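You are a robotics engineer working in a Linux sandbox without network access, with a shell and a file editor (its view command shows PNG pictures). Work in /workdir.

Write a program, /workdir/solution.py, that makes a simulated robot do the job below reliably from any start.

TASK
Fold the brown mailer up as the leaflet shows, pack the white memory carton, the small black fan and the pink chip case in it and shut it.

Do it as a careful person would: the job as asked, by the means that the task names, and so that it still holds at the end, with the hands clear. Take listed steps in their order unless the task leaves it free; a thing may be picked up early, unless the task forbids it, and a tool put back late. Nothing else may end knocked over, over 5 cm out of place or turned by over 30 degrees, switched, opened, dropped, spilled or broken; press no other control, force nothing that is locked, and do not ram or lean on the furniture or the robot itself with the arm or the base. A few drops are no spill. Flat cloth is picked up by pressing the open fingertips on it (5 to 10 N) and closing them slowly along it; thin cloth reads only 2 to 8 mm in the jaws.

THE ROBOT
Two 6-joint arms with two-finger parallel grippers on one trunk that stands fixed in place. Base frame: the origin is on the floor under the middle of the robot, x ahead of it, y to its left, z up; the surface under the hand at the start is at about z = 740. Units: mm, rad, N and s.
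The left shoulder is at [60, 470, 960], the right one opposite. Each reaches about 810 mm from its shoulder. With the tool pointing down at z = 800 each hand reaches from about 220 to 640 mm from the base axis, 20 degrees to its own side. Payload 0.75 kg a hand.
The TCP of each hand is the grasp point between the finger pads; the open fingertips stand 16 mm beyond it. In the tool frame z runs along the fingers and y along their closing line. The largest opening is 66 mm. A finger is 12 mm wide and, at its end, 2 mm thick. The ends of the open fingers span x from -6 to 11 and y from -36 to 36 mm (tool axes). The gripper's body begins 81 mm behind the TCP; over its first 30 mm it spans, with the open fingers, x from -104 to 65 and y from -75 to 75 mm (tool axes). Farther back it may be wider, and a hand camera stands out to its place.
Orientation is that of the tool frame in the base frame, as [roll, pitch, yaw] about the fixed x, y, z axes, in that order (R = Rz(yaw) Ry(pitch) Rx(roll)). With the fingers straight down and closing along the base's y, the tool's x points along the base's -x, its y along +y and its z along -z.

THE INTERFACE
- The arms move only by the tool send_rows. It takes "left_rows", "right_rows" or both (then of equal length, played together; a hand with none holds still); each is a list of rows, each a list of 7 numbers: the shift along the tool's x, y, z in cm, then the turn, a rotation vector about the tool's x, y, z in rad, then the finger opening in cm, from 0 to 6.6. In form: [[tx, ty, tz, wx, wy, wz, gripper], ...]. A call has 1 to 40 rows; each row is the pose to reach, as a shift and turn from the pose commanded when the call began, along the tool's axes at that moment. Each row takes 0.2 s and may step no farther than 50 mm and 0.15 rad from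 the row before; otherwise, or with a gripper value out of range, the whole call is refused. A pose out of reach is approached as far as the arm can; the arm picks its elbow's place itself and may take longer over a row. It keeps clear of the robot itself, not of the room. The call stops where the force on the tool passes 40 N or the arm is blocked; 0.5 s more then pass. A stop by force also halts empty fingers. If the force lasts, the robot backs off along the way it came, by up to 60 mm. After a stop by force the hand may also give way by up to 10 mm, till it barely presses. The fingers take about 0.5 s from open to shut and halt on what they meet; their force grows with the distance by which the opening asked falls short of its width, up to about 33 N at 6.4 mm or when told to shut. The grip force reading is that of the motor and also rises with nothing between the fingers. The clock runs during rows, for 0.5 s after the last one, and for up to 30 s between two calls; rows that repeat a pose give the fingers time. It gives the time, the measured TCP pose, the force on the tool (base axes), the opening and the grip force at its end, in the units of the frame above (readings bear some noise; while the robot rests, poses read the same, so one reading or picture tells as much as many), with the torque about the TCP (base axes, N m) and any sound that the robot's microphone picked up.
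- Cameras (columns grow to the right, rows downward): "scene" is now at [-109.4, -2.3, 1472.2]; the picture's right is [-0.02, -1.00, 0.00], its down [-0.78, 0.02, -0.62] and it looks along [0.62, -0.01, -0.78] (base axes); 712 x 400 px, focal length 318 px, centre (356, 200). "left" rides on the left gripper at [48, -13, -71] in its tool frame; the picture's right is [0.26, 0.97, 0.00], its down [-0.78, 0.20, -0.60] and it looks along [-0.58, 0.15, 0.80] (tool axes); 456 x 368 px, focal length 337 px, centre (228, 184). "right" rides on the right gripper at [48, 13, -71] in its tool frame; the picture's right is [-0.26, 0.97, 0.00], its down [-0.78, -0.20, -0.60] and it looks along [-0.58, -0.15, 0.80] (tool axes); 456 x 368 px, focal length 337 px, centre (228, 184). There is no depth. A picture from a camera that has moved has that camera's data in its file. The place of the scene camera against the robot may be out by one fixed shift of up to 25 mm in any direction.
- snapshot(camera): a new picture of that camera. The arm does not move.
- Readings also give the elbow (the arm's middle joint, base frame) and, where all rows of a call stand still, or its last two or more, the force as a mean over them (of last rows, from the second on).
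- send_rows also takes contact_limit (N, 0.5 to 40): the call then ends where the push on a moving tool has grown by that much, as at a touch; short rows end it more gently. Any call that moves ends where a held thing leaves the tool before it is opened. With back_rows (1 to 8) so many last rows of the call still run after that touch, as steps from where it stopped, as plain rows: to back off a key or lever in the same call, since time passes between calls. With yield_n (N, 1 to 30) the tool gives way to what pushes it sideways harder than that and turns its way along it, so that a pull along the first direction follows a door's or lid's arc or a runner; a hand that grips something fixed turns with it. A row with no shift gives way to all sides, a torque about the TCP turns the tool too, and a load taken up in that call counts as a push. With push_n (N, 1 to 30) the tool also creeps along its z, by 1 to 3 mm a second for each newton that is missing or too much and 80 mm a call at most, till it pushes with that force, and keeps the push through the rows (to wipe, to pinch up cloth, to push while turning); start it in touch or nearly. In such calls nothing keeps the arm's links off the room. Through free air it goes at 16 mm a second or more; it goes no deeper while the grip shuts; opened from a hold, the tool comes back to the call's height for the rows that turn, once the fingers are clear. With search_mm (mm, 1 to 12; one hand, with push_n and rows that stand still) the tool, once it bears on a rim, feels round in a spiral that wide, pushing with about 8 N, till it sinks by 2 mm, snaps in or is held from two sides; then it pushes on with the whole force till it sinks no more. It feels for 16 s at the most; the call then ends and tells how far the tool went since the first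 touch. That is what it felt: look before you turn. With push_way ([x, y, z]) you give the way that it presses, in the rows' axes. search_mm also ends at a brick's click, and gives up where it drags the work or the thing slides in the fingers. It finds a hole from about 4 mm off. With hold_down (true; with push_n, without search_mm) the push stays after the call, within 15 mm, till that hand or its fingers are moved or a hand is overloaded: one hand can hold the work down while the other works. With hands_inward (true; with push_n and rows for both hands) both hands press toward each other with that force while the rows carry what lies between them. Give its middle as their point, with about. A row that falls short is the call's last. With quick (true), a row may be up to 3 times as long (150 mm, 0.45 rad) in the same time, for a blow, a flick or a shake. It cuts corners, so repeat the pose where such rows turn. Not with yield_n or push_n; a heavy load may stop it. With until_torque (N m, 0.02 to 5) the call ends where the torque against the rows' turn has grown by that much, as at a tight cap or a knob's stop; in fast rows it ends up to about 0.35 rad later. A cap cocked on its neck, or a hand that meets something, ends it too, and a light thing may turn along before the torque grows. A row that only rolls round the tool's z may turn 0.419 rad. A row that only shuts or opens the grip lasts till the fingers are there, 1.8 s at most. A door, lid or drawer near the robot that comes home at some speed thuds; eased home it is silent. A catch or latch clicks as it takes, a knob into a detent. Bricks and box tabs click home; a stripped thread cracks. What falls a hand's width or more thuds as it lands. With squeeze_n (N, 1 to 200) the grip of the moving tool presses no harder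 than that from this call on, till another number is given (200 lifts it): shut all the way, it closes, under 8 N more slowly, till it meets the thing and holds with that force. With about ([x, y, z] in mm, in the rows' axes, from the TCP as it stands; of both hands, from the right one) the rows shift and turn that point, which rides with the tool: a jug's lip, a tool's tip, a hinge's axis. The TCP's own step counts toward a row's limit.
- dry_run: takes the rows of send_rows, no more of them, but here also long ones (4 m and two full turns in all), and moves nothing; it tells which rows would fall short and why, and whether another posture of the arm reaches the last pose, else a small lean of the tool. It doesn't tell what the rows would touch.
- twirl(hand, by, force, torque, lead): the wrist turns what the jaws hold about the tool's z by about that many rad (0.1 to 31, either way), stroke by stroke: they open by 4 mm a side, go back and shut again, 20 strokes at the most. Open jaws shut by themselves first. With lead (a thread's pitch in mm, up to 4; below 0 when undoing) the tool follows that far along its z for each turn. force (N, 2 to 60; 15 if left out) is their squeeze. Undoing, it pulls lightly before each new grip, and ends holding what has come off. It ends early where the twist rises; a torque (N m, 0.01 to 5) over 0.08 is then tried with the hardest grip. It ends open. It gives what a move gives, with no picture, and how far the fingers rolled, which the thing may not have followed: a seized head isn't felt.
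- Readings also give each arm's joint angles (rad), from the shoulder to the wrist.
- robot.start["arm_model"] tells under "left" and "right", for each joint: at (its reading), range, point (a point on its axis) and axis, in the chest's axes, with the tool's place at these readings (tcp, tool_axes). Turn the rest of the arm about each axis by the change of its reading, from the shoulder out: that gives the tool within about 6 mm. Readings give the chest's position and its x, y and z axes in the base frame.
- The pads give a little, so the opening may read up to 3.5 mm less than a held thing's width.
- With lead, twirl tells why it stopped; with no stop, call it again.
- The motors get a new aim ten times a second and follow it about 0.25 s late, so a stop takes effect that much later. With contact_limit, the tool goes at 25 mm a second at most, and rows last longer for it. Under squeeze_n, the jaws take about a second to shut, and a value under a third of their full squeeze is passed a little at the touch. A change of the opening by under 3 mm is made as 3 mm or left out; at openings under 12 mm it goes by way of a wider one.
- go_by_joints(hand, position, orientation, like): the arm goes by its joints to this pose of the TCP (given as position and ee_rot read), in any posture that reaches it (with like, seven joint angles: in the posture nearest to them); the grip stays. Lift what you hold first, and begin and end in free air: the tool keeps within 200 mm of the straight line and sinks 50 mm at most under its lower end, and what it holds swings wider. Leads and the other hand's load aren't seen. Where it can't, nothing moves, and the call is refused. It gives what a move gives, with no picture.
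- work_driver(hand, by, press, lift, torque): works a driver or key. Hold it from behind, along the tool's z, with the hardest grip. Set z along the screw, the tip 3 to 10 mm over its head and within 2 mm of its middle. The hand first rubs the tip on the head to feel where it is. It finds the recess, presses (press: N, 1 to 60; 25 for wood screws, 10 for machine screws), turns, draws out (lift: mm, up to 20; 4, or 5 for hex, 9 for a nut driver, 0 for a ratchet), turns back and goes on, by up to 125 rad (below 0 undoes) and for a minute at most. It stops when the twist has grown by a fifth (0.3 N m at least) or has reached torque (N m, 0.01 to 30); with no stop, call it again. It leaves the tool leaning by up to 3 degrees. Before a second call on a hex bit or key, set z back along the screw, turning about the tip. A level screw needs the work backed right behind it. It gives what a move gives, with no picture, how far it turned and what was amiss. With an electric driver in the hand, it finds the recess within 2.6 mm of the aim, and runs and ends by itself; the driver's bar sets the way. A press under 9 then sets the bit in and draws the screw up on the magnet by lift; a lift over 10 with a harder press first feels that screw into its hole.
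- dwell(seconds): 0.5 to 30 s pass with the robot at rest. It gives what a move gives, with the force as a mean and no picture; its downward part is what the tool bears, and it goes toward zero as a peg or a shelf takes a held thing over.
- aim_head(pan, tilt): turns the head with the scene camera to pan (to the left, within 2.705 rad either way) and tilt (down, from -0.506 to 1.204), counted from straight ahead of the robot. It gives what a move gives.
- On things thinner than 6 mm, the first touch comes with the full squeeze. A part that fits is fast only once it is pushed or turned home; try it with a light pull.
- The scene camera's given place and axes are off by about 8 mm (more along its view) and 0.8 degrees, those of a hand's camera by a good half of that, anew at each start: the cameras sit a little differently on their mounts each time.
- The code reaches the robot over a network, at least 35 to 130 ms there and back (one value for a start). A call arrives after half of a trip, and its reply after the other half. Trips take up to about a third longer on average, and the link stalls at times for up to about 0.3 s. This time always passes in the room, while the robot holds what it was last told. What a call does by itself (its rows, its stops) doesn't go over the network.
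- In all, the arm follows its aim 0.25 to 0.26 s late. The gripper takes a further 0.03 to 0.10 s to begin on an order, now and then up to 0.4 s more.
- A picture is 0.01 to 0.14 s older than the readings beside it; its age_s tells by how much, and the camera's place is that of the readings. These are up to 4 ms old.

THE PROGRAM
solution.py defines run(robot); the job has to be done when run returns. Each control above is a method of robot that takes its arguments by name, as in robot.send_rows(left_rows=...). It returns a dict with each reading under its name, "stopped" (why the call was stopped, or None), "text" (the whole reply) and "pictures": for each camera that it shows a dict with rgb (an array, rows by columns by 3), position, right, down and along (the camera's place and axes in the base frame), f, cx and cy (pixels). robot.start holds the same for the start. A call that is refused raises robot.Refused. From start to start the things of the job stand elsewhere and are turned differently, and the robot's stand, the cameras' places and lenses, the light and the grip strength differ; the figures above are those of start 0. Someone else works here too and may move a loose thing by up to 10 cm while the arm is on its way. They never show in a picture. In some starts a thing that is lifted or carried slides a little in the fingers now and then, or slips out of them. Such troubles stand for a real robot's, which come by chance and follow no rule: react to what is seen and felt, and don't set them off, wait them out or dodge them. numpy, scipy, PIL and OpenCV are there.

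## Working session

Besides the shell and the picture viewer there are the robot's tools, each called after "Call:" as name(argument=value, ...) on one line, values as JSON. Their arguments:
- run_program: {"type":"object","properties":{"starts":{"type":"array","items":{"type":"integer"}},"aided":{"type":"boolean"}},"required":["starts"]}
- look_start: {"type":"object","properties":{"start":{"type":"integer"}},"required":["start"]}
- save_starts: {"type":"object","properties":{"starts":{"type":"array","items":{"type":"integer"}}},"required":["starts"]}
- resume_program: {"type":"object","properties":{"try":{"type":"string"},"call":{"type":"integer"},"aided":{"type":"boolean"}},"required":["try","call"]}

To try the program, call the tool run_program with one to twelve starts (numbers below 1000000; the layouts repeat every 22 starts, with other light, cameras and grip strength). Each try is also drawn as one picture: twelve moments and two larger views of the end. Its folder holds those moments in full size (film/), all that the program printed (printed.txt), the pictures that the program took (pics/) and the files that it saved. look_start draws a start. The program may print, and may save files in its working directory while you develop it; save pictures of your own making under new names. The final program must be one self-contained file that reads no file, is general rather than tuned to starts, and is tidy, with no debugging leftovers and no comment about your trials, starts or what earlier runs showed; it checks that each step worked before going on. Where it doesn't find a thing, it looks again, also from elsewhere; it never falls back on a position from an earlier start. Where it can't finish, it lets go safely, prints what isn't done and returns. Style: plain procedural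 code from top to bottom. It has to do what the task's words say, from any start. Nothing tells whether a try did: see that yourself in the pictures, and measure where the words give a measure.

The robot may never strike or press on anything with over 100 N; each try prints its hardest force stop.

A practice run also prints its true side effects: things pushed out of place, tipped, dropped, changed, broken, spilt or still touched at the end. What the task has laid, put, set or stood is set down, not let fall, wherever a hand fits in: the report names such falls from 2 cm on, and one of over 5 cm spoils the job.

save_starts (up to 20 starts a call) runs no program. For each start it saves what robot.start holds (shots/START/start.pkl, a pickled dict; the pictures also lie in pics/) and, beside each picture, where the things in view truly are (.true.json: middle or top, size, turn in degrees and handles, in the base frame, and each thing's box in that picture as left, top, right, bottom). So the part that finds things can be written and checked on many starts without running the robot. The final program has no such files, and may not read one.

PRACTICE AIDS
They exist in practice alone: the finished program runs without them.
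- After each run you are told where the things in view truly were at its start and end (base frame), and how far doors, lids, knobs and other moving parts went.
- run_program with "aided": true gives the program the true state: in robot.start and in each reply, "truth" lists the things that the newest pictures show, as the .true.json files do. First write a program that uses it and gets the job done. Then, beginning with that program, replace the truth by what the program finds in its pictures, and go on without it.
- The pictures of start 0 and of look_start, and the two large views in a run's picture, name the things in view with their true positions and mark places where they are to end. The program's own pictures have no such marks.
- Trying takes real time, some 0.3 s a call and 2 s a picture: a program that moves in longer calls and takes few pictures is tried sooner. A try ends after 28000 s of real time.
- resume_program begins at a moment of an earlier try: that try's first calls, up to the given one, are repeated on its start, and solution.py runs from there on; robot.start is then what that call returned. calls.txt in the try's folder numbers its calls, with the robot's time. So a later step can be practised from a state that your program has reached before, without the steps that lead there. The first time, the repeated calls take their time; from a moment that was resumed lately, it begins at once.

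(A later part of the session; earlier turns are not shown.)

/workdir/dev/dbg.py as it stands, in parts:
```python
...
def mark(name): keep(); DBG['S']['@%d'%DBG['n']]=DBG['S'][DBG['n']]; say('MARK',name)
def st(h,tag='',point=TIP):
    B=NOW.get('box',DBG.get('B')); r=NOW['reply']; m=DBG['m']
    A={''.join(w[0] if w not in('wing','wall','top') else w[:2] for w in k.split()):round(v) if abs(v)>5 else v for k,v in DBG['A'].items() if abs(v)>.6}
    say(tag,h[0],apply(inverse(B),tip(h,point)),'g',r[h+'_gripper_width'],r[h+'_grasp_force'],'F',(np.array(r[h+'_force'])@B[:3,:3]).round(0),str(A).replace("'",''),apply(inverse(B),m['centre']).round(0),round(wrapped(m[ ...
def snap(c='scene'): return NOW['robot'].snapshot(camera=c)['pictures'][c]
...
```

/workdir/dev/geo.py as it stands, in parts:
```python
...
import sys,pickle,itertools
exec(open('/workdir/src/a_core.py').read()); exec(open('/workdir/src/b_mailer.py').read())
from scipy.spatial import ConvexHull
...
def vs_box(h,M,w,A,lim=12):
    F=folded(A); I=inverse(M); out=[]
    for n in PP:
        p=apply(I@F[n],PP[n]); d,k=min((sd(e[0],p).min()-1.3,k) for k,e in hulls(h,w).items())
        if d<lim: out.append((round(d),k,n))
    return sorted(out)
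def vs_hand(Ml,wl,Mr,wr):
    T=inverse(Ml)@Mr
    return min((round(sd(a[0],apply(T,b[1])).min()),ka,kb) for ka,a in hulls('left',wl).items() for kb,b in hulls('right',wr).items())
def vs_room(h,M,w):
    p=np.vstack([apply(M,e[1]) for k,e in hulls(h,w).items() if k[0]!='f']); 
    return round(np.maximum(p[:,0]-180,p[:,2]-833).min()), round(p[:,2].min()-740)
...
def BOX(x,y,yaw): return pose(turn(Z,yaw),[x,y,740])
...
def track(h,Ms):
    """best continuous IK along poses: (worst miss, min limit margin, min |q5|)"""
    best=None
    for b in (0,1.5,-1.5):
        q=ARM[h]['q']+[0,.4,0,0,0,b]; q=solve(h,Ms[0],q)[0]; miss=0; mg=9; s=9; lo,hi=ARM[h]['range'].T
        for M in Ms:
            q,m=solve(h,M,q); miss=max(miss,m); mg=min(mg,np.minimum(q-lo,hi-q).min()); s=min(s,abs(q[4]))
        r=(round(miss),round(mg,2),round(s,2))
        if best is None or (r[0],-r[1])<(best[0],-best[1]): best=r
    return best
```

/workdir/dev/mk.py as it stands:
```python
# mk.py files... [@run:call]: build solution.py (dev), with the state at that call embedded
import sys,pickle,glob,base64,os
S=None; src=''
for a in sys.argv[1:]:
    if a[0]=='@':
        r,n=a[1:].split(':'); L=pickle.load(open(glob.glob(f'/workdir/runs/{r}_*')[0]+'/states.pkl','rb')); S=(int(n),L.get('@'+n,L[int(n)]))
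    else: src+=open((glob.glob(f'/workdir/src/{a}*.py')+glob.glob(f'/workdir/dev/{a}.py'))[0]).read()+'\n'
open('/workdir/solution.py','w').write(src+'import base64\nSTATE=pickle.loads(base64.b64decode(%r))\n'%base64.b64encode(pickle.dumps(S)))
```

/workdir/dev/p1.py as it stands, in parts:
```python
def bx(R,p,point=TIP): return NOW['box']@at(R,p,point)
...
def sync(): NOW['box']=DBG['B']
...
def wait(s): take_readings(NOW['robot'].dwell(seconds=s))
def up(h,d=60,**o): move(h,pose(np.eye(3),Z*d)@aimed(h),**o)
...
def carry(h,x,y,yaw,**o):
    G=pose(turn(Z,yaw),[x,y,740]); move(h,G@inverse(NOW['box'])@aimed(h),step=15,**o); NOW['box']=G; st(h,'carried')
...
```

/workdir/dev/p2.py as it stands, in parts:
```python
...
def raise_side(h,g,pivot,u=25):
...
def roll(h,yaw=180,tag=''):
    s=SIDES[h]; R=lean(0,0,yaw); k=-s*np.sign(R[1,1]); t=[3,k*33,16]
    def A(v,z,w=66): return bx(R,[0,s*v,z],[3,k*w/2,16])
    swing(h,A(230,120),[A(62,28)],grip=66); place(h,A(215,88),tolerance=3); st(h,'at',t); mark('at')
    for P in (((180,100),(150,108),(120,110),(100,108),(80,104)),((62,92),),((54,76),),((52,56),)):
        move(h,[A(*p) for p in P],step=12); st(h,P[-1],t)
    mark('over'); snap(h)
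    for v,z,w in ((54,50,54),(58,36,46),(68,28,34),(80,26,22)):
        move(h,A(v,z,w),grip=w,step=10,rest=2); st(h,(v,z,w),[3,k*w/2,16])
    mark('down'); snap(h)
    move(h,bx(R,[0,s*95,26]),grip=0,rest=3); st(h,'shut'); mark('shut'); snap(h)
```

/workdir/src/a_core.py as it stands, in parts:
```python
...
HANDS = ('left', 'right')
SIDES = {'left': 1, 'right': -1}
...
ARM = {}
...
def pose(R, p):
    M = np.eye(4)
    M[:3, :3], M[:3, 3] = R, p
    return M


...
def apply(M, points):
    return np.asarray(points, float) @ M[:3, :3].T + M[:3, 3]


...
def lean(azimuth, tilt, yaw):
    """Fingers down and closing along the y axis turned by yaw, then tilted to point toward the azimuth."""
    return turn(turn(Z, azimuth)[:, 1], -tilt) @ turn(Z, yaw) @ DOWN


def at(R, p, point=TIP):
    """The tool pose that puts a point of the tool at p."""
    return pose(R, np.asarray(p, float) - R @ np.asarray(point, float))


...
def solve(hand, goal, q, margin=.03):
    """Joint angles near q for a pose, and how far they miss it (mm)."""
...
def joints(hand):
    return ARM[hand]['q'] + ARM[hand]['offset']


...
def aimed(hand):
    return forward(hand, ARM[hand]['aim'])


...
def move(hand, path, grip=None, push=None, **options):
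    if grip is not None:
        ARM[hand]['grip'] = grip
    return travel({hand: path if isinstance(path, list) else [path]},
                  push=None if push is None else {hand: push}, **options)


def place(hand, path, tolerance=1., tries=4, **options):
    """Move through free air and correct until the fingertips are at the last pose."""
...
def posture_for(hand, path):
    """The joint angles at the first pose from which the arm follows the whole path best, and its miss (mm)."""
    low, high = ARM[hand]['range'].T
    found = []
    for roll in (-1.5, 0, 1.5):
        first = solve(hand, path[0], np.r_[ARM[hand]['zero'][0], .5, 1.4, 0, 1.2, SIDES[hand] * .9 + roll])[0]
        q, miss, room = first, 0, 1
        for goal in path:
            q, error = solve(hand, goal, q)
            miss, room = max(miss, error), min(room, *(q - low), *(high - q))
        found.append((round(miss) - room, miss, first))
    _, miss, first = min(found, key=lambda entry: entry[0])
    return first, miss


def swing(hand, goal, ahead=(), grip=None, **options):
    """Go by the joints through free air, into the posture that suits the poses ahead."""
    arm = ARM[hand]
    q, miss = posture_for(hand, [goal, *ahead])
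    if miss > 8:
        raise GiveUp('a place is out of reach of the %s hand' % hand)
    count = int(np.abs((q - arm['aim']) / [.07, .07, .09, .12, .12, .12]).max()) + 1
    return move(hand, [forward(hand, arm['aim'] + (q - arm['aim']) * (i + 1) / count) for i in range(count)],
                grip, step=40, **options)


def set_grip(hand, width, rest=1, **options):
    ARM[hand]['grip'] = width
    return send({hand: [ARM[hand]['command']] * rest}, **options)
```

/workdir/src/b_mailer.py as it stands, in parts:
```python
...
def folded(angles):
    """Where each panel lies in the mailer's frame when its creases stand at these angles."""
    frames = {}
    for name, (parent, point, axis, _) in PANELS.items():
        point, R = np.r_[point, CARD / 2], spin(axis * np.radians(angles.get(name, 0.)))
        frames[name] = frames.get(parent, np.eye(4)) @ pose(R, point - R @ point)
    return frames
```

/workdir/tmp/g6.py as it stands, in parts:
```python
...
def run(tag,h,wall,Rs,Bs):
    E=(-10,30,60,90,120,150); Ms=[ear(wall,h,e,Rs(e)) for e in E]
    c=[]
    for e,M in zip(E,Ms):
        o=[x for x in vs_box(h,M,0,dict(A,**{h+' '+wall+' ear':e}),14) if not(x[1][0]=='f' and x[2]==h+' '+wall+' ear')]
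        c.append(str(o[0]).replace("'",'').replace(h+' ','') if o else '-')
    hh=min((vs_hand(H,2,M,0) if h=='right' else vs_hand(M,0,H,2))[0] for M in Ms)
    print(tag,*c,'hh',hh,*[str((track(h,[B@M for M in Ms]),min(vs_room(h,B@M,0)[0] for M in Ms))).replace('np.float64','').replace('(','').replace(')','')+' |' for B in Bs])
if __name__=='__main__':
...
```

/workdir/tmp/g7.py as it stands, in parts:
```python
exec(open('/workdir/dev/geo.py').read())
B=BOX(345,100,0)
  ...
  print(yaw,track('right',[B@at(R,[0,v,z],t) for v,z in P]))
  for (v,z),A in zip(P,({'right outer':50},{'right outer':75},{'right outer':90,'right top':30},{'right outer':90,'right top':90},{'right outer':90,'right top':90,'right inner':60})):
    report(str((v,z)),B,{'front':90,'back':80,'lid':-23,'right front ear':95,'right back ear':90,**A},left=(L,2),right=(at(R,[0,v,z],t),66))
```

```bash
cd /workdir && cat > tmp/g8.py <<'E'
exec(open('/workdir/dev/geo.py').read())
def earpt(wall,side,e,r=38,off=10,z=32,a=None):
    s=SIDES[side]; F=folded({wall:a,side+' '+wall+' ear':e})[side+' '+wall+' ear']; k=1 if wall=='back' else -1
    return apply(F,[k*(59+z),s*(95+r),1.3-off])
L=at(lean(-90,33,-90),[-59,55,46])
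for yaw in (150,135):
 Ms=[]
 for e in (-55,-25,0,50,90,125,155):
    a=np.interp(e,[90,155],[90,80]); A={'front':90,'back':a,'lid':-28,'right front ear':95,'right back ear':max(e,-35)}
    R=lean(np.interp(e,[0,60,150],[95,85,68]),np.interp(e,[0,60,120],[55,46,37]),yaw)
    M=at(R,earpt('back','right',e,r=40,off=7,z=np.interp(e,[0,120],[26,34]),a=a)); Ms.append(M)
    print(e,vs_room('right',BOX(405,120,-25)@M,0),str(vs_box('right',M,0,A,14)).replace("'",'').replace('right ',''),vs_hand(L,2,M,0)[0])
 for p in ([66,-84,22],[85,-84,22]):
    M=at(lean(90,55,yaw),p); print(p,vs_box('right',M,0,{**A,'back':90 if p[0]<70 else 75,'right back ear':90},14))
 print([track('right',[BOX(405,y,-25)@M for M in Ms+Ms[::-1][:5]+[at(lean(90,55,yaw),[66,-84,22])]]) for y in (120,160,205)])
E
python3 tmp/g8.py | sed 's/np.float64//g'
```

```text
-55 (131, 21) [(-7, f+, back ear), (4, body, wing)] 123
-25 (112, 21) [(-5, f-, back ear)] 128
0 (95, 21) [(-4, f+, back ear)] 132
50 (60, 38) [(2, f+, back ear)] 115
90 (57, 52) [(2, f-, back ear)] 87
125 (69, 67) [(3, f-, back ear), (7, f+, front ear)] 63
155 (87, 67) [(1, f-, back ear), (9, cube, wing), (13, f-, back), (14, f-, lid)] 52
[66, -84, 22] [(-15, 'body', 'right wing'), (-4, 'f+', 'back'), (-4, 'f+', 'right back ear'), (7, 'body', 'right inner'), (11, 'f-', 'lid')]
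[85, -84, 22] [(-9, 'body', 'right wing'), (2, 'f-', 'back'), (3, 'f-', 'right back ear'), (8, 'f-', 'lid'), (11, 'body', 'right inner')]
[(0, (0.18), (0.06)), (0, (0.1), (0.14)), (25, (0.03), (0.04))]
-55 (147, 20) [(-7, f+, back ear), (14, hous, wing)] 120
-25 (128, 20) [(-5, f+, back ear)] 134
0 (111, 20) [(-5, f+, back ear)] 136
50 (77, 39) [(1, f+, back ear)] 115
90 (71, 54) [(1, f-, back ear), (13, body, wing)] 80
125 (86, 68) [(3, f-, back ear), (11, f+, front ear)] 57
155 (104, 67) [(1, f-, back ear), (12, f-, back), (12, f-, lid)] 46
[66, -84, 22] [(-16, 'body', 'right wing'), (-5, 'f+', 'right back ear'), (-4, 'f+', 'back'), (10, 'body', 'right inner'), (10, 'f-', 'lid'), (14, 'f-', 'base')]
[85, -84, 22] [(-10, 'body', 'right wing'), (1, 'f+', 'back'), (2, 'f+', 'right back ear'), (9, 'f-', 'lid'), (10, 'body', 'right inner')]
[(17, (0.03), (0.06)), (39, (0.03), (0.14)), (78, (0.03), (0.04))]
```

```bash
cd /workdir && python3 - <<'E'
s=open('src/a_core.py').read()
s=s.replace("""    count = int(np.abs((q - arm['aim']) / [.07""","""    arm['bias'] = np.zeros(6)
    count = int(np.abs((q - arm['aim']) / [.07""")
open('src/a_core.py','w').write(s)
s=open('dev/dbg.py').read()
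s=s.replace("if abs(v)>.6}","if abs(v)>2.9}").replace("'stops so'))])","'stops so','stopped in','left hand out','right hand out'))])")
open('dev/dbg.py','w').write(s)
E
cat > dev/e21.py <<'E'
def main(robot):
    sync(); h='right'
    for wall,R,e0,z in (('front',lean(85,28,150),0,32),):
        P=lambda e,**k: bx(R,earpt(wall,h,e,a=90,**{'z':z,'r':40,**k}))
        swing(h,P(0,off=22,r=75,z=90),[P(0),P(150)],grip=0)
        place(h,P(e0,off=22),tolerance=3); st(h,'at')
        for A in ((0,20,40,60,80,100,120,135),(150,)):
            move(h,[P(e) for e in A],step=12); st(h,A[-1])
        wait(8); st(h,'dwelt')
        move(h,[P(e,off=12) for e in (140,120,100,80,60)]+[P(40,off=15,r=50)],step=20); st(h,'back'); mark(wall)
    move(h,bx(R,[-10,-220,110])); snap()
    raise_side('right','left',229); mark('raised'); sync()
    carry('left',345,100,0,push=-Z*5); sync(); mark('carried')
    roll('right')
    set_grip(h,40,rest=3); st(h,'open'); up(h,70); st(h,'up'); snap(h); snap()
E
python3 dev/mk.py a_ b_ dbg p1 p2 e21 @054:98
```

```text
(no output)
```

Call:
resume_program(try="054_start6", call=98, aided=true)

```text
start 6: the program ran to its end; ended at 280 s after 39 calls; force stops 1, the hardest at 40 N; side effects: mailer front is still touched; picture: runs/055_start6/film.png
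truly, at the start (base frame, mm): brown mailer middle [341.0, 49.0, 741.0], turned -77.0 degrees; white memory carton middle [401.0, -261.0, 756.0], turned -85.0 degrees; brown mailer inside top [345.0, 50.0, 743.0], turned -77.0 degrees; small black fan middle [316.0, -269.0, 756.0], turned -81.0 degrees; pink chip case middle [482.0, -254.0, 756.0], turned -90.0 degrees; brown mailer front wall middle [253.0, 29.0, 741.0], turned to 0.0 degrees (shut 90.0, open 0.0); brown mailer left front ear middle [227.0, 148.0, 741.0], turned to -0.0 degrees (shut 90.0, open 0.0); brown mailer left outer wall middle [312.0, 176.0, 741.0], turned to -0.0 degrees (shut 90.0, open 0.0); brown mailer right front ear middle [280.0, -89.0, 741.0], turned to -0.0 degrees (shut 90.0, open 0.0); order board middle [401.0, -261.0, 744.0], turned -85.0 degrees; brown mailer back wall middle [429.0, 69.0, 741.0], turned to -0.0 degrees (shut 90.0, open 0.0); brown mailer right outer wall middle [369.0, -78.0, 741.0], turned to -0.0 degrees (shut 90.0, open 0.0); brown mailer left wall top middle [305.0, 210.0, 741.0], turned to 0.0 degrees (shut 90.0, open 0.0); brown mailer left back ear middle [401.0, 187.0, 741.0], turned to 0.0 degrees (shut 90.0, open 0.0); brown mailer right wall top middle [377.0, -112.0, 741.0], turned to 0.0 degrees (shut 90.0, open 0.0); brown mailer left inner wall middle [297.0, 243.0, 741.0], turned to 0.0 degrees (shut 90.0, open 0.0)
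truly, at the end (base frame, mm): brown mailer middle [351.0, 97.0, 747.0], turned -90.0 degrees; white memory carton middle [401.0, -261.0, 756.0], turned -85.0 degrees; brown mailer inside top [355.0, 97.0, 748.0], turned -90.0 degrees; small black fan middle [316.0, -269.0, 756.0], turned -81.0 degrees; pink chip case middle [482.0, -254.0, 756.0], turned -90.0 degrees; brown mailer right inner wall middle [356.0, -10.0, 812.0], turned to 56.6 degrees (shut 90.0, open 0.0); brown mailer right wall top middle [355.0, -40.0, 799.0], turned to 53.7 degrees (shut 90.0, open 0.0); brown mailer left front ear middle [291.0, 218.0, 782.0], turned to 0.4 degrees (shut 90.0, open 0.0); brown mailer front wall middle [290.0, 97.0, 783.0], turned to 82.0 degrees (shut 90.0, open 0.0); brown mailer right front ear middle [316.0, -1.0, 783.0], turned to 83.2 degrees (shut 90.0, open 0.0); brown mailer right outer wall middle [352.0, -21.0, 771.0], turned to 51.1 degrees (shut 90.0, open 0.0); brown mailer right lid wing middle [448.0, -12.0, 855.0], turned to -23.5 degrees (shut 90.0, open 0.0); brown mailer lid middle [439.0, 97.0, 858.0], turned to -11.1 degrees (shut 90.0, open 0.0); brown mailer back wall middle [415.0, 97.0, 773.0], turned to 85.9 degrees (shut 90.0, open 0.0); brown mailer left back ear middle [431.0, 212.0, 769.0], turned to -37.7 degrees (shut 90.0, open 0.0); brown mailer left inner wall middle [352.0, 296.0, 749.0], turned to 1.2 degrees (shut 90.0, open 0.0)
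truly, parts that move: brown mailer front wall turns from 90 (shut) to 0 (open) degrees: 0 at the start, 0 to 99.4 on the way, 82 at the end; brown mailer left front ear turns from 90 (shut) to 0 (open) degrees: -0 at the start, -0 to 0.4 on the way, 0.4 at the end; brown mailer left outer wall turns from 90 (shut) to 0 (open) degrees: -0 at the start, -0 to 2.2 on the way, 0.4 at the end; brown mailer right front ear turns from 90 (shut) to 0 (open) degrees: -0 at the start, -0 to 140.7 on the way, 83.2 at the end; brown mailer back wall turns from 90 (shut) to 0 (open) degrees: -0 at the start, -0 to 159.3 on the way, 85.9 at the end; brown mailer right outer wall turns from 90 (shut) to 0 (open) degrees: -0 at the start, -2.7 to 90.4 on the way, 51.1 at the end; brown mailer left wall top turns from 90 (shut) to 0 (open) degrees: 0 at the start, 0 to 2.8 on the way, 1.2 at the end; brown mailer left back ear turns from 90 (shut) to 0 (open) degrees: 0 at the start, -68.8 to 0 on the way, -37.7 at the end
```

```bash
cd /workdir && ./o
```

```text
/workdir/runs/055_start6
101 at r [ -81.5 -136.7   34.5] g 0.0 23.8 F [-1. -9.  2.] {fwa: 86, rbe: 79, bwa: 86, lbe: -34} [ 0. -1.  2.] 0 0
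102 135 r [-23.  -76.1  32.3] g 0.0 24.1 F [ -1. -15.   2.] {rfe: 126, rbe: 79, fwa: 86, bwa: 86, rlwi: -24, l: -9} [-1. -0.  2.] 0 0
103 150 r [-28.6 -67.4  32.1] g 0.0 23.8 F [ -1. -15.   3.] {rfe: 140, fwa: 86, rbe: 79, bwa: 86, rlwi: -24, l: -9} [-1. -0.  2.] 0 0
104 dwelt r [-29.2 -66.3  32.2] g 0.0 23.2 F [-0. -8.  2.] {rfe: 141, fwa: 86, rbe: 79, bwa: 86, rlwi: -24, l: -9} [-1. -1.  2.] -1 0
105 back r [ -37.5 -142.9   34.6] g 0.0 23.7 F [ 2. 11. -4.] {rfe: 83, fwa: 86, rbe: 79, bwa: 86, rlwi: -24, lbe: -34} [-2. -2.  2.] -1 0
105 MARK front
109 tilted l [-54.5  55.3  84.2] g 2.2 31.1 F [ 0. -1. -5.] {fwa: 73, bwa: 87, rbe: 79, lbe: -30, rfe: 83} [ 2. -6. 35.] -1 14
111 under r [  22.9 -211.6   15.6] g 65.9 0.0 F [-3. -7.  4.] {fwa: 73, rbe: 79, rfe: 83, bwa: 87, rlwi: -24} [ 2. -6. 36.] -2 15
112 flat l [-58.3  48.6  52.7] g 2.2 31.3 F [1. 2. 4.] {riwa: 5, rwato: 6, fwa: 84, rowa: 12, rbe: 79, rfe: 83, rlwi: -24, bwa: 88} [-2. -5.  5.] -2 3
113 97 r [ 28.1 -91.9  99.7] g 65.9 0.1 F [ -4. -16.   2.] {riwa: 10, fwa: 84, rwato: 13, rlwi: -24, l: -10, rbe: 90, rowa: 90, rfe: 90, bwa: 84} [-2. -4.  4.] -1 2
115 off r [  24.6 -281.6  139.9] g 65.9 0.1 F [ 3.  8. -3.] {fwa: 84, bwa: 84, lbe: -32, rfe: 83, l: -11} [-2. -3.  3.] -1 2
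115 MARK raised
116 carried l [-52.5  47.4  54.4] g 2.2 30.8 F [ 6. -4. -3.] {fwa: 82, bwa: 84, rlwi: -24, lbe: -37, rowa: 46, rfe: 83} [ 8. -3.  5.] -1 4
116 MARK carried
121 at r [  -1.1 -216.    88.7] g 65.9 0.0 F [-6. -7.  0.] {fwa: 82, bwa: 85, rowa: 46, lbe: -38, rfe: 83} [-1. -0.  6.] 0 4
121 MARK at
122 (80, 104) r [  0.3 -82.5 105. ] g 65.9 0.0 F [ -7. -13.   2.] {riwa: 11, rwato: 16, fwa: 85, rowa: 90, rfe: 90, rbe: 90, rlwi: -24, bwa: 83, l: -11} [2. 6. 7.] 3 3
123 (62, 92) r [  0.2 -65.3  93.3] g 65.9 0.0 F [ -8. -14.   1.] {riwa: 17, rwato: 39, fwa: 85, rowa: 90, rfe: 90, rbe: 90, rlwi: -24, l: -11, bwa: 83} [2. 6. 7.] 3 3
124 (54, 76) r [  0.3 -56.1  76.9] g 65.9 0.0 F [ -7. -14.   2.] {rwato: 64, riwa: 17, rowa: 90, rfe: 90, fwa: 85, rbe: 90, rlwi: -24, bwa: 83, l: -11} [2. 6. 7.] 3 3
125 (52, 56) r [  1.4 -52.7  59.8] g 65.9 0.0 F [-1. -1.  6.] {rwato: 85, riwa: 20, rowa: 90, rfe: 90, rbe: 90, fwa: 85, rlwi: -24, bwa: 84, l: -11} [2. 6. 7.] 3 3
125 MARK over
127 (54, 50, 54) r [  1.  -54.5  53.7] g 53.6 0.0 F [ -7. -13.   4.] {rwato: 93, riwa: 20, rowa: 90, rfe: 90, rbe: 94, fwa: 85, rlwi: -24, bwa: 85, l: -11} [1. 5. 7.] 2 3
128 (58, 36, 46) r [ -0.1 -58.5  38.7] g 45.9 0.0 F [-3. -5.  5.] {riwa: 40, rwato: 96, rowa: 88, rfe: 90, rbe: 90, fwa: 85, bwa: 85, rlwi: -24, l: -11} [1. 5. 7.] 2 3
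129 (68, 28, 34) r [  0.1 -66.1  32.7] g 34.0 0.3 F [ 6. 12.  0.] {riwa: 52, rowa: 89, rwato: 96, rfe: 90, rbe: 89, fwa: 85, bwa: 86, rlwi: -24, l: -11, lbe: -38} [-0.  4.  7.] 2 3
130 (80, 26, 22) r [ -0.6 -76.5  30.7] g 21.8 5.2 F [ 7. 16. -3.] {riwa: 65, rowa: 89, rwato: 97, rfe: 89, rbe: 89, fwa: 86, bwa: 86, rlwi: -24, l: -11, lbe: -38} [-1.  4.  7.] 1 3
130 MARK down
132 shut r [  2.9 -92.4  35.2] g 8.9 30.4 F [5. 8. 2.] {riwa: 110, rowa: 90, rwato: 69, rfe: 90, rbe: 90, fwa: 83, bwa: 86, rlwi: -24, l: -11} [-0.  2.  6.] 2 4
132 MARK shut
134 open r [  2.3 -93.7  34.1] g 40.3 0.9 F [ 4.  9. -2.] {rowa: 88, riwa: 92, rwato: 66, rfe: 89, rbe: 89, fwa: 83, bwa: 86, rlwi: -24, l: -11} [-0.  2.  7.] 2 4
135 up r [ -0.2 -97.   95.2] g 40.3 0.1 F [-1.  0. -4.] {riwa: 57, rwato: 54, fwa: 82, rfe: 83, rowa: 51, rbe: 84, rlwi: -24, l: -11, bwa: 86} [-2. -0.  7.] 1 5
```

```bash
cd /workdir
cat > dev/e22.py <<'E'
def main(robot):
    h='right'; g='left'; s=-1; R=lean(0,0,180)
    move(g,pose(np.eye(3),-Z*8)@aimed(g),step=6,push=-Z*5); st(g,'down'); sync()
    for v,z,w in ((91,24,16),(93,18,11)):
        move(h,bx(R,[0,s*v,z]),grip=w,step=6,rest=2,squeeze_n=8); st(h,(v,z,w))
    snap(h)
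    move(h,bx(R,[0,s*94,14]),grip=0,rest=3,step=6); st(h,'shut'); mark('shut')
    move(h,bx(R,[0,s*94,8]),rest=2,step=6,push=-Z*10); st(h,'pressed'); snap(h); mark('pressed')
    set_grip(h,40,rest=3); st(h,'open'); up(h,80); st(h,'up'); snap(h); snap()
E
python3 dev/mk.py a_ b_ dbg p1 p2 e22 @055:130
```

```text
(no output)
```

Call:
resume_program(try="055_start6", call=130, aided=true)

```text
start 6: the program ran to its end; ended at 287 s after 11 calls; force stops 0; side effects: mailer front is still touched; picture: runs/056_start6/film.png
truly, at the start (base frame, mm): brown mailer middle [341.0, 49.0, 741.0], turned -77.0 degrees; white memory carton middle [401.0, -261.0, 756.0], turned -85.0 degrees; brown mailer inside top [345.0, 50.0, 743.0], turned -77.0 degrees; small black fan middle [316.0, -269.0, 756.0], turned -81.0 degrees; pink chip case middle [482.0, -254.0, 756.0], turned -90.0 degrees; brown mailer front wall middle [253.0, 29.0, 741.0], turned to 0.0 degrees (shut 90.0, open 0.0); brown mailer left front ear middle [227.0, 148.0, 741.0], turned to -0.0 degrees (shut 90.0, open 0.0); brown mailer left outer wall middle [312.0, 176.0, 741.0], turned to -0.0 degrees (shut 90.0, open 0.0); brown mailer right front ear middle [280.0, -89.0, 741.0], turned to -0.0 degrees (shut 90.0, open 0.0); order board middle [401.0, -261.0, 744.0], turned -85.0 degrees; brown mailer back wall middle [429.0, 69.0, 741.0], turned to -0.0 degrees (shut 90.0, open 0.0); brown mailer right outer wall middle [369.0, -78.0, 741.0], turned to -0.0 degrees (shut 90.0, open 0.0); brown mailer left wall top middle [305.0, 210.0, 741.0], turned to 0.0 degrees (shut 90.0, open 0.0); brown mailer left back ear middle [401.0, 187.0, 741.0], turned to 0.0 degrees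 (shut 90.0, open 0.0); brown mailer right wall top middle [377.0, -112.0, 741.0], turned to 0.0 degrees (shut 90.0, open 0.0); brown mailer left inner wall middle [297.0, 243.0, 741.0], turned to 0.0 degrees (shut 90.0, open 0.0)
truly, at the end (base frame, mm): brown mailer middle [351.0, 96.0, 741.0], turned -90.0 degrees; white memory carton middle [401.0, -261.0, 756.0], turned -85.0 degrees; brown mailer inside top [355.0, 96.0, 743.0], turned -90.0 degrees; small black fan middle [316.0, -269.0, 756.0], turned -81.0 degrees; pink chip case middle [482.0, -254.0, 756.0], turned -90.0 degrees; brown mailer right inner wall middle [350.0, -14.0, 815.0], turned to 37.3 degrees (shut 90.0, open 0.0); brown mailer right wall top middle [350.0, -40.0, 794.0], turned to 56.7 degrees (shut 90.0, open 0.0); brown mailer left front ear middle [291.0, 218.0, 772.0], turned to 0.4 degrees (shut 90.0, open 0.0); brown mailer front wall middle [290.0, 97.0, 773.0], turned to 85.6 degrees (shut 90.0, open 0.0); brown mailer right outer wall middle [350.0, -22.0, 766.0], turned to 51.0 degrees (shut 90.0, open 0.0); brown mailer right lid wing middle [438.0, -13.0, 858.0], turned to -23.4 degrees (shut 90.0, open 0.0); brown mailer lid middle [430.0, 96.0, 860.0], turned to -10.9 degrees (shut 90.0, open 0.0); brown mailer back wall middle [412.0, 96.0, 773.0], turned to 85.8 degrees (shut 90.0, open 0.0); brown mailer left lid wing middle [430.0, 206.0, 861.0], turned to 1.0 degrees (shut 90.0, open 0.0); brown mailer left inner wall middle [353.0, 295.0, 744.0], turned to 1.2 degrees (shut 90.0, open 0.0); brown mailer tuck flap middle [453.0, 96.0, 942.0], turned to -1.1 degrees (shut 90.0, open 0.0)
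truly, parts that move: brown mailer front wall turns from 90 (shut) to 0 (open) degrees: 0 at the start, 0 to 85.9 on the way, 85.6 at the end; brown mailer left front ear turns from 90 (shut) to 0 (open) degrees: -0 at the start, -0 to 0.4 on the way, 0.4 at the end; brown mailer left outer wall turns from 90 (shut) to 0 (open) degrees: -0 at the start, -0 to 2.2 on the way, 0.5 at the end; brown mailer right front ear turns from 90 (shut) to 0 (open) degrees: -0 at the start, -0 to 140.7 on the way, 83.3 at the end; brown mailer back wall turns from 90 (shut) to 0 (open) degrees: -0 at the start, -0 to 88.2 on the way, 85.8 at the end; brown mailer right outer wall turns from 90 (shut) to 0 (open) degrees: -0 at the start, -2.7 to 90.4 on the way, 51 at the end; brown mailer left wall top turns from 90 (shut) to 0 (open) degrees: 0 at the start, 0 to 0 on the way, 0 at the end; brown mailer left back ear turns from 90 (shut) to 0 (open) degrees: 0 at the start, -38.3 to 0 on the way, -38.2 at the end
```

```bash
cd /workdir && ./o
```

```text
/workdir/runs/056_start6
131 down l [-62.6  48.1  48.9] g 2.2 30.8 F [-0.  0.  3.] {riwa: 65, rowa: 89, rwato: 97, rfe: 89, rbe: 89, fwa: 86, bwa: 86, rlwi: -24, l: -11} [-0.  1.  3.] 2 1
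132 (91, 24, 16) r [ -1.6 -89.4  30.1] g 20.4 7.8 F [-9. -8.  6.] {riwa: 66, rowa: 89, rwato: 96, rfe: 89, rbe: 89, fwa: 86, bwa: 86, rlwi: -24, l: -11, lbe: -38} [-0.  0.  2.] 0 0
133 (93, 18, 11) r [ -1.1 -88.7  29.8] g 20.4 7.6 F [-3.  2. 14.] {riwa: 66, rowa: 89, rwato: 96, rfe: 89, rbe: 89, fwa: 86, bwa: 86, rlwi: -24, l: -11, lbe: -38} [1. 1. 2.] 0 0
135 shut r [ -0.2 -88.4  28.4] g 20.7 8.5 F [-2.  2. 16.] {riwa: 66, rowa: 89, rwato: 96, rfe: 89, rbe: 89, fwa: 86, bwa: 86, rlwi: -24, l: -11} [1. 1. 2.] 0 0
135 MARK shut
136 pressed r [  0.8 -87.8  24.3] g 21.8 8.7 F [-3. -1. 21.] {riwa: 66, rowa: 89, rwato: 96, rfe: 89, rbe: 89, fwa: 86, bwa: 86, rlwi: -24, l: -11} [1. 1. 1.] 0 0
137 MARK pressed
138 open r [ -1.8 -92.    8.6] g 41.1 3.7 F [-3.  1. 11.] {rowa: 89, riwa: 65, rfe: 89, rwato: 96, rbe: 89, fwa: 86, bwa: 86, rlwi: -24, lbe: -38} [1. 1. 1.] 0 0
139 up r [ -0.1 -96.   87.3] g 40.0 0.2 F [-0.  1. -4.] {riwa: 37, rwato: 57, fwa: 86, rbe: 83, rfe: 83, rowa: 51, rlwi: -23, l: -11, bwa: 86} [-2. -2.  1.] -1 0
```

```bash
cd /workdir && cat > dev/e22.py <<'E'
def main(robot):
    h='right'; g='left'; s=-1; R=lean(0,0,180)
    move(g,pose(np.eye(3),-Z*8)@aimed(g),step=6,push=-Z*5); st(g,'down'); sync()
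    move(h,bx(R,[0,s*93,31]),grip=0,rest=3,step=6); st(h,'shut'); snap(h)
    wait(1); st(h,'shut')
    set_grip(h,0,rest=3,squeeze_n=6); st(h,'light')
    for z in (26,20,12):
        move(h,bx(R,[0,s*94,z]),rest=2,step=4,push=-Z*5); st(h,z)
    snap(h); mark('pressed')
    set_grip(h,40,rest=3); st(h,'open'); up(h,80); st(h,'up'); snap(h); snap()
E
python3 dev/mk.py a_ b_ dbg p1 p2 e22 @055:130
```

```text
(no output)
```

Call:
resume_program(try="055_start6", call=130, aided=true)

```text
start 6: the program ran to its end; ended at 290 s after 13 calls; force stops 0; side effects: mailer front is still touched; picture: runs/057_start6/film.png
truly, at the start (base frame, mm): brown mailer middle [341.0, 49.0, 741.0], turned -77.0 degrees; white memory carton middle [401.0, -261.0, 756.0], turned -85.0 degrees; brown mailer inside top [345.0, 50.0, 743.0], turned -77.0 degrees; small black fan middle [316.0, -269.0, 756.0], turned -81.0 degrees; pink chip case middle [482.0, -254.0, 756.0], turned -90.0 degrees; brown mailer front wall middle [253.0, 29.0, 741.0], turned to 0.0 degrees (shut 90.0, open 0.0); brown mailer left front ear middle [227.0, 148.0, 741.0], turned to -0.0 degrees (shut 90.0, open 0.0); brown mailer left outer wall middle [312.0, 176.0, 741.0], turned to -0.0 degrees (shut 90.0, open 0.0); brown mailer right front ear middle [280.0, -89.0, 741.0], turned to -0.0 degrees (shut 90.0, open 0.0); order board middle [401.0, -261.0, 744.0], turned -85.0 degrees; brown mailer back wall middle [429.0, 69.0, 741.0], turned to -0.0 degrees (shut 90.0, open 0.0); brown mailer right outer wall middle [369.0, -78.0, 741.0], turned to -0.0 degrees (shut 90.0, open 0.0); brown mailer left wall top middle [305.0, 210.0, 741.0], turned to 0.0 degrees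 (shut 90.0, open 0.0); brown mailer left back ear middle [401.0, 187.0, 741.0], turned to 0.0 degrees (shut 90.0, open 0.0); brown mailer right wall top middle [377.0, -112.0, 741.0], turned to 0.0 degrees (shut 90.0, open 0.0); brown mailer left inner wall middle [297.0, 243.0, 741.0], turned to 0.0 degrees (shut 90.0, open 0.0)
truly, at the end (base frame, mm): brown mailer middle [354.0, 99.0, 742.0], turned -89.0 degrees; white memory carton middle [401.0, -261.0, 756.0], turned -85.0 degrees; brown mailer inside top [358.0, 99.0, 743.0], turned -89.0 degrees; small black fan middle [316.0, -269.0, 756.0], turned -81.0 degrees; pink chip case middle [482.0, -254.0, 756.0], turned -90.0 degrees; brown mailer right wall top middle [356.0, 4.0, 805.0], turned to 82.2 degrees (shut 90.0, open 0.0); brown mailer left front ear middle [290.0, 219.0, 772.0], turned to 0.4 degrees (shut 90.0, open 0.0); brown mailer front wall middle [293.0, 98.0, 773.0], turned to 86.3 degrees (shut 90.0, open 0.0); brown mailer right inner wall middle [356.0, 8.0, 774.0], turned to 97.1 degrees (shut 90.0, open 0.0); brown mailer right outer wall middle [356.0, 0.0, 773.0], turned to 89.6 degrees (shut 90.0, open 0.0); brown mailer right front ear middle [321.0, 3.0, 773.0], turned to 89.5 degrees (shut 90.0, open 0.0); brown mailer lid middle [428.0, 101.0, 860.0], turned to -10.9 degrees (shut 90.0, open 0.0); brown mailer back wall middle [414.0, 100.0, 773.0], turned to 87.8 degrees (shut 90.0, open 0.0); brown mailer left lid wing middle [426.0, 211.0, 861.0], turned to 1.0 degrees (shut 90.0, open 0.0); brown mailer left inner wall middle [349.0, 298.0, 744.0], turned to 1.2 degrees (shut 90.0, open 0.0); brown mailer tuck flap middle [448.0, 101.0, 943.0], turned to -1.1 degrees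 (shut 90.0, open 0.0)
truly, parts that move: brown mailer front wall turns from 90 (shut) to 0 (open) degrees: 0 at the start, 0 to 86.3 on the way, 86.3 at the end; brown mailer left front ear turns from 90 (shut) to 0 (open) degrees: -0 at the start, -0 to 0.4 on the way, 0.4 at the end; brown mailer left outer wall turns from 90 (shut) to 0 (open) degrees: -0 at the start, -0 to -0 on the way, -0 at the end; brown mailer right front ear turns from 90 (shut) to 0 (open) degrees: -0 at the start, -0 to 89.6 on the way, 89.5 at the end; brown mailer back wall turns from 90 (shut) to 0 (open) degrees: -0 at the start, -0 to 87.8 on the way, 87.8 at the end; brown mailer right outer wall turns from 90 (shut) to 0 (open) degrees: -0 at the start, -0 to 90 on the way, 89.6 at the end; brown mailer left wall top turns from 90 (shut) to 0 (open) degrees: 0 at the start, 0 to 0 on the way, 0 at the end; brown mailer left back ear turns from 90 (shut) to 0 (open) degrees: 0 at the start, 0 to 0 on the way, 0 at the end
```

```bash
cd /workdir && ./o
```

```text
/workdir/runs/057_start6
131 down l [-63.4  48.2  48.2] g 2.2 30.8 F [-1.  1.  4.] {riwa: 65, rowa: 89, rwato: 97, rfe: 89, fwa: 86, bwa: 86, l: -11} [-1.  1.  2.] 2 1
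132 shut r [ -0.4 -92.3  34. ] g 14.8 30.9 F [-0. -0. -4.] {riwa: 91, rowa: 89, rwato: 78, rfe: 89, fwa: 86, bwa: 86, l: -11} [ 1. -0.  3.] 0 1
134 shut r [  1.2 -94.   35.1] g 8.1 31.1 F [-1.  1. -6.] {riwa: 111, rowa: 90, rwato: 69, rfe: 90, fwa: 85, bwa: 86, l: -11} [ 2. -0.  3.] 1 1
135 light r [  1.1 -94.1  35.2] g 8.9 8.0 F [ 4. 10. -4.] {riwa: 111, rowa: 90, rwato: 69, rfe: 90, fwa: 85, bwa: 86, l: -11} [ 2. -0.  3.] 1 1
136 26 r [  0.9 -94.1  30.5] g 9.2 6.5 F [-1.  0. 10.] {riwa: 100, rowa: 90, rwato: 80, rfe: 90, fwa: 85, bwa: 86, l: -11} [2. 1. 1.] 0 0 heard: click, click
137 20 r [  0.9 -94.   24.5] g 9.2 7.4 F [-5. -4. 12.] {riwa: 99, rowa: 90, rwato: 81, rfe: 90, fwa: 86, bwa: 87, l: -11} [2. 1. 1.] 0 0
138 12 r [  1.7 -94.   16.8] g 9.2 6.9 F [-0.  0. 11.] {rowa: 90, riwa: 98, rfe: 90, rwato: 82, fwa: 86, bwa: 88, l: -11} [2. 1. 1.] 0 0
139 MARK pressed
140 open r [ -0.9 -98.2   5. ] g 40.3 0.2 F [1. 2. 2.] {rowa: 90, riwa: 97, rfe: 90, rwato: 82, fwa: 86, bwa: 88, l: -11} [2. 1. 2.] 0 0
141 up r [  0.9 -96.3  89.8] g 40.3 0.0 F [-0. -1. -4.] {rwato: 82, fwa: 86, riwa: 97, rowa: 90, rfe: 90, l: -11, bwa: 88} [2. 1. 2.] 0 0
```

```bash
cd /workdir
python3 - <<'E'
s=open('/workdir/dev/p2.py').read()
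i=s.index("    move(h,bx(R,[0,s*95,26]),grip=0")
s=s[:i]+"""    move(h,bx(R,[0,s*94,31]),grip=0,rest=8,step=6,squeeze_n=200); st(h,'shut'); mark('shut')
    set_grip(h,0,rest=3,squeeze_n=6)
    for z in (26,20):
        move(h,bx(R,[0,s*94,z]),rest=2,step=4,push=-Z*5); st(h,z)
"""
s=s.replace("mark('over'); snap(h)","").replace("mark('down'); snap(h)","").replace("; mark('at')","")
open('/workdir/dev/p2.py','w').write(s)
E
cat > tmp/g9.py <<'E'
exec(open('/workdir/dev/geo.py').read())
def earpt(wall,side,e,r=38,off=10,z=32,a=None):
    s=SIDES[side]; F=folded({wall:a,side+' '+wall+' ear':e})[side+' '+wall+' ear']; k=1 if wall=='back' else -1
    return apply(F,[k*(59+z),s*(95+r),1.3-off])
B=BOX(365,105,-5); H=at(lean(0,0,180),[0,-94,20])
A={'front':86,'back':88,'lid':-11,'right outer':90,'right top':90,'right inner':90,'right front ear':90,'right back ear':90}
def show(tag,Ms,As):
    print(tag,track('left',[B@M for M in Ms]))
    for M,a in zip(Ms,As): print('  ',vs_room('left',B@M,0),str(vs_box('left',M,0,{**A,**a},12)).replace("'",'').replace('left ',''),vs_hand(M,0,H,8)[0])
E_=(0,60,110,150)
show('front',[at(lean(-85,28,-150),earpt('front','left',e,r=40,off=10+12*(e==0),a=86)) for e in E_],[{'left front ear':e,'left back ear':-38} for e in E_])
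P=[(115,122,16),(95,130,16),(70,137,16)]
E_=(50,100,150)
show('back',[at(lean(-90,48,-150),p) for p in P]+[at(lean(np.interp(e,[50,150],[-88,-72]),np.interp(e,[50,120],[46,40]),-150),earpt('back','left',e,r=42,off=6,z=20,a=88)) for e in E_],[{'left back ear':e,'left front ear':90} for e in (-38,-30,0)+E_])
for yaw in (180,0): print(track('left',[B@at(lean(0,0,yaw),[0,v,z]) for v,z in ((260,120),(90,60),(94,20))]))
E
python3 tmp/g9.py | sed 's/np.float64//g'
```

```text
front (54, (0.03), (0.47))
   (29, 72) [(5, f+, front ear)] 100
   (55, 76) [(6, f+, front ear)] 73
   (64, 77) [(2, f+, front ear)] 49
   (49, 76) [(-1, f-, front ear), (2, f-, front)] 35
back (0, (0.05), (0.5))
   (209, 23) [(3, f-, back ear), (10, hous, wing)] 112
   (189, 23) [(-5, f+, back ear)] 118
   (165, 23) [(-4, f-, back ear), (7, body, wing), (11, f+, outer)] 108
   (123, 33) [(1, f+, back ear), (7, body, wing), (12, f+, outer)] 100
   (92, 41) [(2, f+, back ear), (11, body, wing), (11, f+, front ear)] 68
   (93, 44) [(0, f-, front ear), (1, f+, back ear), (8, body, lid), (11, f+, back), (11, f+, wing)] 43
(0, (0.14), (0.78))
(0, (0.69), (0.79))
```

```bash
cd /workdir && cat > tmp/g10.py <<'E'
exec(open('/workdir/dev/geo.py').read())
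np.set_printoptions(precision=2)
for h in HANDS: print(ARM[h]['range'].T,ARM[h]['zero'],np.array(ARM[h]['axes']),ARM[h]['points'],sep='\n')
B=BOX(365,105,-5)
M=B@at(lean(-85,28,-150),[-81,137,33])
for r in (-2.4,-1.2,0,1.2,2.4): print(solve('left',M,np.r_[.7,.5,1.4,0,1.2,r]))
E
python3 tmp/g10.py
```

```text
[[-3.05 -1.82  0.03 -3.05 -1.83 -3.05]
 [ 3.05  1.22  3.11  3.05  2.2   3.05]]
[1.08 0.45 0.95 0.   1.75 1.08]
[[ 0.    0.   -1.  ]
 [ 0.88  0.47  0.  ]
 [ 0.88  0.47  0.  ]
 [-0.47  0.87 -0.16]
 [ 0.88  0.47 -0.  ]
 [ 0.01 -0.01  1.  ]]
[[  60.   470.   912. ]
 [  60.   470.   960. ]
 [ 147.3  307.4 1203.9]
 [ 240.6  133.6 1236.8]
 [ 287.3   46.6 1253.2]
 [ 286.6   47.6 1148.5]]
[[-3.05 -1.82  0.03 -3.05 -1.83 -3.05]
 [ 3.05  1.22  3.11  3.05  2.2   3.05]]
[ 0.29 -0.02  1.55 -0.    1.62  0.29]
[[ 0.    0.    1.  ]
 [-0.29  0.96  0.  ]
 [-0.29  0.96  0.  ]
 [ 0.96  0.29  0.03]
 [-0.29  0.96 -0.  ]
 [-0.01 -0.   -1.  ]]
[[  60.  -470.   911.9]
 [  60.  -470.   960. ]
 [ 112.6 -454.  1260.9]
 [ 303.9 -396.  1267.7]
 [ 399.6 -367.  1271.1]
 [ 398.5 -367.5 1166.4]]
(array([ 0.48,  0.26,  2.44,  1.15,  0.47, -3.02]), np.float64(51.37571638836804))
(array([ 0.48,  0.26,  2.44,  1.15,  0.47, -3.02]), np.float64(51.375716388368126))
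(array([ 0.48,  0.26,  2.44,  1.15,  0.47, -3.02]), np.float64(51.37571638836801))
(array([0.48, 0.26, 2.44, 1.15, 0.47, 3.  ]), np.float64(0.002652736097414055))
(array([0.48, 0.26, 2.44, 1.15, 0.47, 3.  ]), np.float64(0.0006941384133765186))
```

```bash
cd /workdir && sed -i 's/lean(-85,28,-150)/lean(-85,28,-115)/' tmp/g9.py && sed -i 's/for b in (0,1.5,-1.5):/for b in (0,1.5,-1.5,-3):/' dev/geo.py && python3 tmp/g9.py | sed 's/np.float64//g' | head -5
python3 - <<'E'
s=open('/workdir/src/a_core.py').read()
s=s.replace("for roll in (-1.5, 0, 1.5):","for roll in (-2.2, -.7, .7, 2.2):").replace("np.r_[ARM[hand]['zero'][0], .5, 1.4, 0, 1.2, SIDES[hand] * .9 + roll]","np.r_[.8, .5, 1.4, 0, 1.2, roll]")
open('/workdir/src/a_core.py','w').write(s)
E
cat > dev/e23.py <<'E'
def main(robot):
    h='left'; g='right'; s=1
    set_grip(g,0,squeeze_n=200,rest=3); sync(); ARM[g]['aim']=joints(g); st(g,'hold')
    set_grip(h,24,rest=2); move(h,aimed(h)@pose(np.eye(3),-Z*75)); st(h,'let go'); sync()
    carry(g,365,105,-5,push=-Z*5); sync()
    R=lean(-85,28,-115); P=lambda e,**k: bx(R,earpt('front',h,e,a=86,**{'z':28,'r':40,**k}))
    swing(h,P(0,off=22,r=75,z=90),[P(0),P(150)],grip=0)
    place(h,P(0,off=22),tolerance=3); st(h,'at')
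    for A in ((0,20,40,60,80,100,120,135),(150,156)):
        move(h,[P(e) for e in A],step=12); st(h,A[-1])
    wait(8); st(h,'dwelt')
    move(h,[P(e,off=12) for e in (140,120,100,80,60)]+[P(60,off=15,r=90,z=60)],step=20); st(h,'back'); mark('front')
    R=lean(-90,48,-150); P=lambda e,**k: bx(lean(np.interp(e,[50,150],[-88,-72]),np.interp(e,[50,120],[46,40]),-150),earpt('back',h,e,a=88,**{'z':20,'r':42,'off':6,**k}))
    swing(h,bx(R,[60,215,70]),[bx(R,[115,122,16]),P(50),P(150)])
    place(h,[bx(R,[118,175,25]),bx(R,[118,122,17])],tolerance=3); st(h,'at')
    move(h,[bx(R,[95,130,17]),bx(R,[70,137,17]),P(25),P(50)],step=12); st(h,50)
    for A in ((75,100,120,135),(150,156)):
        move(h,[P(e) for e in A],step=12); st(h,A[-1])
    wait(8); st(h,'dwelt')
    move(h,[P(e,off=12) for e in (140,120,100,80)]+[bx(R,[20,190,50])],step=20); st(h,'back'); mark('back'); snap()
    raise_side(h,g,99); mark('raised'); sync()
    roll(h,180)
    set_grip(h,0,squeeze_n=200,rest=2); mark('locked')
    set_grip(h,40,rest=3); st(h,'open'); up(h,80); st(h,'up'); snap(h); snap(); mark('up')
E
python3 dev/mk.py a_ b_ dbg p1 p2 e23 @057:137
```

```text
front (0, (0.38), (0.47))
   (30, 69) [(6, f+, front ear)] 87
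   (81, 72) [(2, f+, front ear)] 62
   (89, 73) [(4, f+, front ear)] 47
   (75, 72) [(-2, f-, front ear), (7, f-, front)] 35
```

Call:
resume_program(try="057_start6", call=137, aided=true)

```text
start 6: the program ran to its end; ended at 408 s after 61 calls; force stops 0; side effects: mailer right side is still touched; mailer right inner is still touched; picture: runs/058_start6/film.png
truly, at the start (base frame, mm): brown mailer middle [341.0, 49.0, 741.0], turned -77.0 degrees; white memory carton middle [401.0, -261.0, 756.0], turned -85.0 degrees; brown mailer inside top [345.0, 50.0, 743.0], turned -77.0 degrees; small black fan middle [316.0, -269.0, 756.0], turned -81.0 degrees; pink chip case middle [482.0, -254.0, 756.0], turned -90.0 degrees; brown mailer front wall middle [253.0, 29.0, 741.0], turned to 0.0 degrees (shut 90.0, open 0.0); brown mailer left front ear middle [227.0, 148.0, 741.0], turned to -0.0 degrees (shut 90.0, open 0.0); brown mailer left outer wall middle [312.0, 176.0, 741.0], turned to -0.0 degrees (shut 90.0, open 0.0); brown mailer right front ear middle [280.0, -89.0, 741.0], turned to -0.0 degrees (shut 90.0, open 0.0); order board middle [401.0, -261.0, 744.0], turned -85.0 degrees; brown mailer back wall middle [429.0, 69.0, 741.0], turned to -0.0 degrees (shut 90.0, open 0.0); brown mailer right outer wall middle [369.0, -78.0, 741.0], turned to -0.0 degrees (shut 90.0, open 0.0); brown mailer left wall top middle [305.0, 210.0, 741.0], turned to 0.0 degrees (shut 90.0, open 0.0); brown mailer left back ear middle [401.0, 187.0, 741.0], turned to 0.0 degrees (shut 90.0, open 0.0); brown mailer right wall top middle [377.0, -112.0, 741.0], turned to 0.0 degrees (shut 90.0, open 0.0); brown mailer left inner wall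 middle [297.0, 243.0, 741.0], turned to 0.0 degrees (shut 90.0, open 0.0)
truly, at the end (base frame, mm): brown mailer middle [365.0, 102.0, 741.0], turned -94.0 degrees; white memory carton middle [401.0, -261.0, 756.0], turned -85.0 degrees; brown mailer inside top [369.0, 102.0, 743.0], turned -94.0 degrees; small black fan middle [316.0, -269.0, 756.0], turned -81.0 degrees; pink chip case middle [482.0, -254.0, 756.0], turned -90.0 degrees; brown mailer right inner wall middle [358.0, 10.0, 774.0], turned to 97.8 degrees (shut 90.0, open 0.0); brown mailer right outer wall middle [358.0, 4.0, 773.0], turned to 89.9 degrees (shut 90.0, open 0.0); brown mailer right wall top middle [358.0, 7.0, 805.0], turned to 82.6 degrees (shut 90.0, open 0.0); brown mailer left lid wing middle [443.0, 207.0, 862.0], turned to 0.9 degrees (shut 90.0, open 0.0); brown mailer left wall top middle [376.0, 251.0, 784.0], turned to 1.2 degrees (shut 90.0, open 0.0); brown mailer left inner wall middle [378.0, 277.0, 807.0], turned to 1.2 degrees (shut 90.0, open 0.0); brown mailer left back ear middle [405.0, 195.0, 772.0], turned to 88.7 degrees (shut 90.0, open 0.0); brown mailer left front ear middle [339.0, 198.0, 772.0], turned to 93.4 degrees (shut 90.0, open 0.0); brown mailer left outer wall middle [374.0, 224.0, 762.0], turned to 39.5 degrees (shut 90.0, open 0.0); brown mailer front wall middle [305.0, 107.0, 773.0], turned to 88.8 degrees (shut 90.0, open 0.0); brown mailer back wall middle [424.0, 98.0, 773.0], turned to 90.0 degrees (shut 90.0, open 0.0)
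truly, parts that move: brown mailer front wall turns from 90 (shut) to 0 (open) degrees: 0 at the start, 0 to 88.8 on the way, 88.8 at the end; brown mailer left front ear turns from 90 (shut) to 0 (open) degrees: -0 at the start, -0 to 157.1 on the way, 93.4 at the end; brown mailer left outer wall turns from 90 (shut) to 0 (open) degrees: -0 at the start, -0 to 88.5 on the way, 39.5 at the end; brown mailer right front ear turns from 90 (shut) to 0 (open) degrees: -0 at the start, -0 to 89.9 on the way, 89.6 at the end; brown mailer back wall turns from 90 (shut) to 0 (open) degrees: -0 at the start, -0 to 90 on the way, 90 at the end; brown mailer right outer wall turns from 90 (shut) to 0 (open) degrees: -0 at the start, -0 to 90.3 on the way, 89.9 at the end; brown mailer left wall top turns from 90 (shut) to 0 (open) degrees: 0 at the start, 0 to 6.5 on the way, 1.2 at the end; brown mailer left back ear turns from 90 (shut) to 0 (open) degrees: 0 at the start, 0 to 93.7 on the way, 88.7 at the end
```

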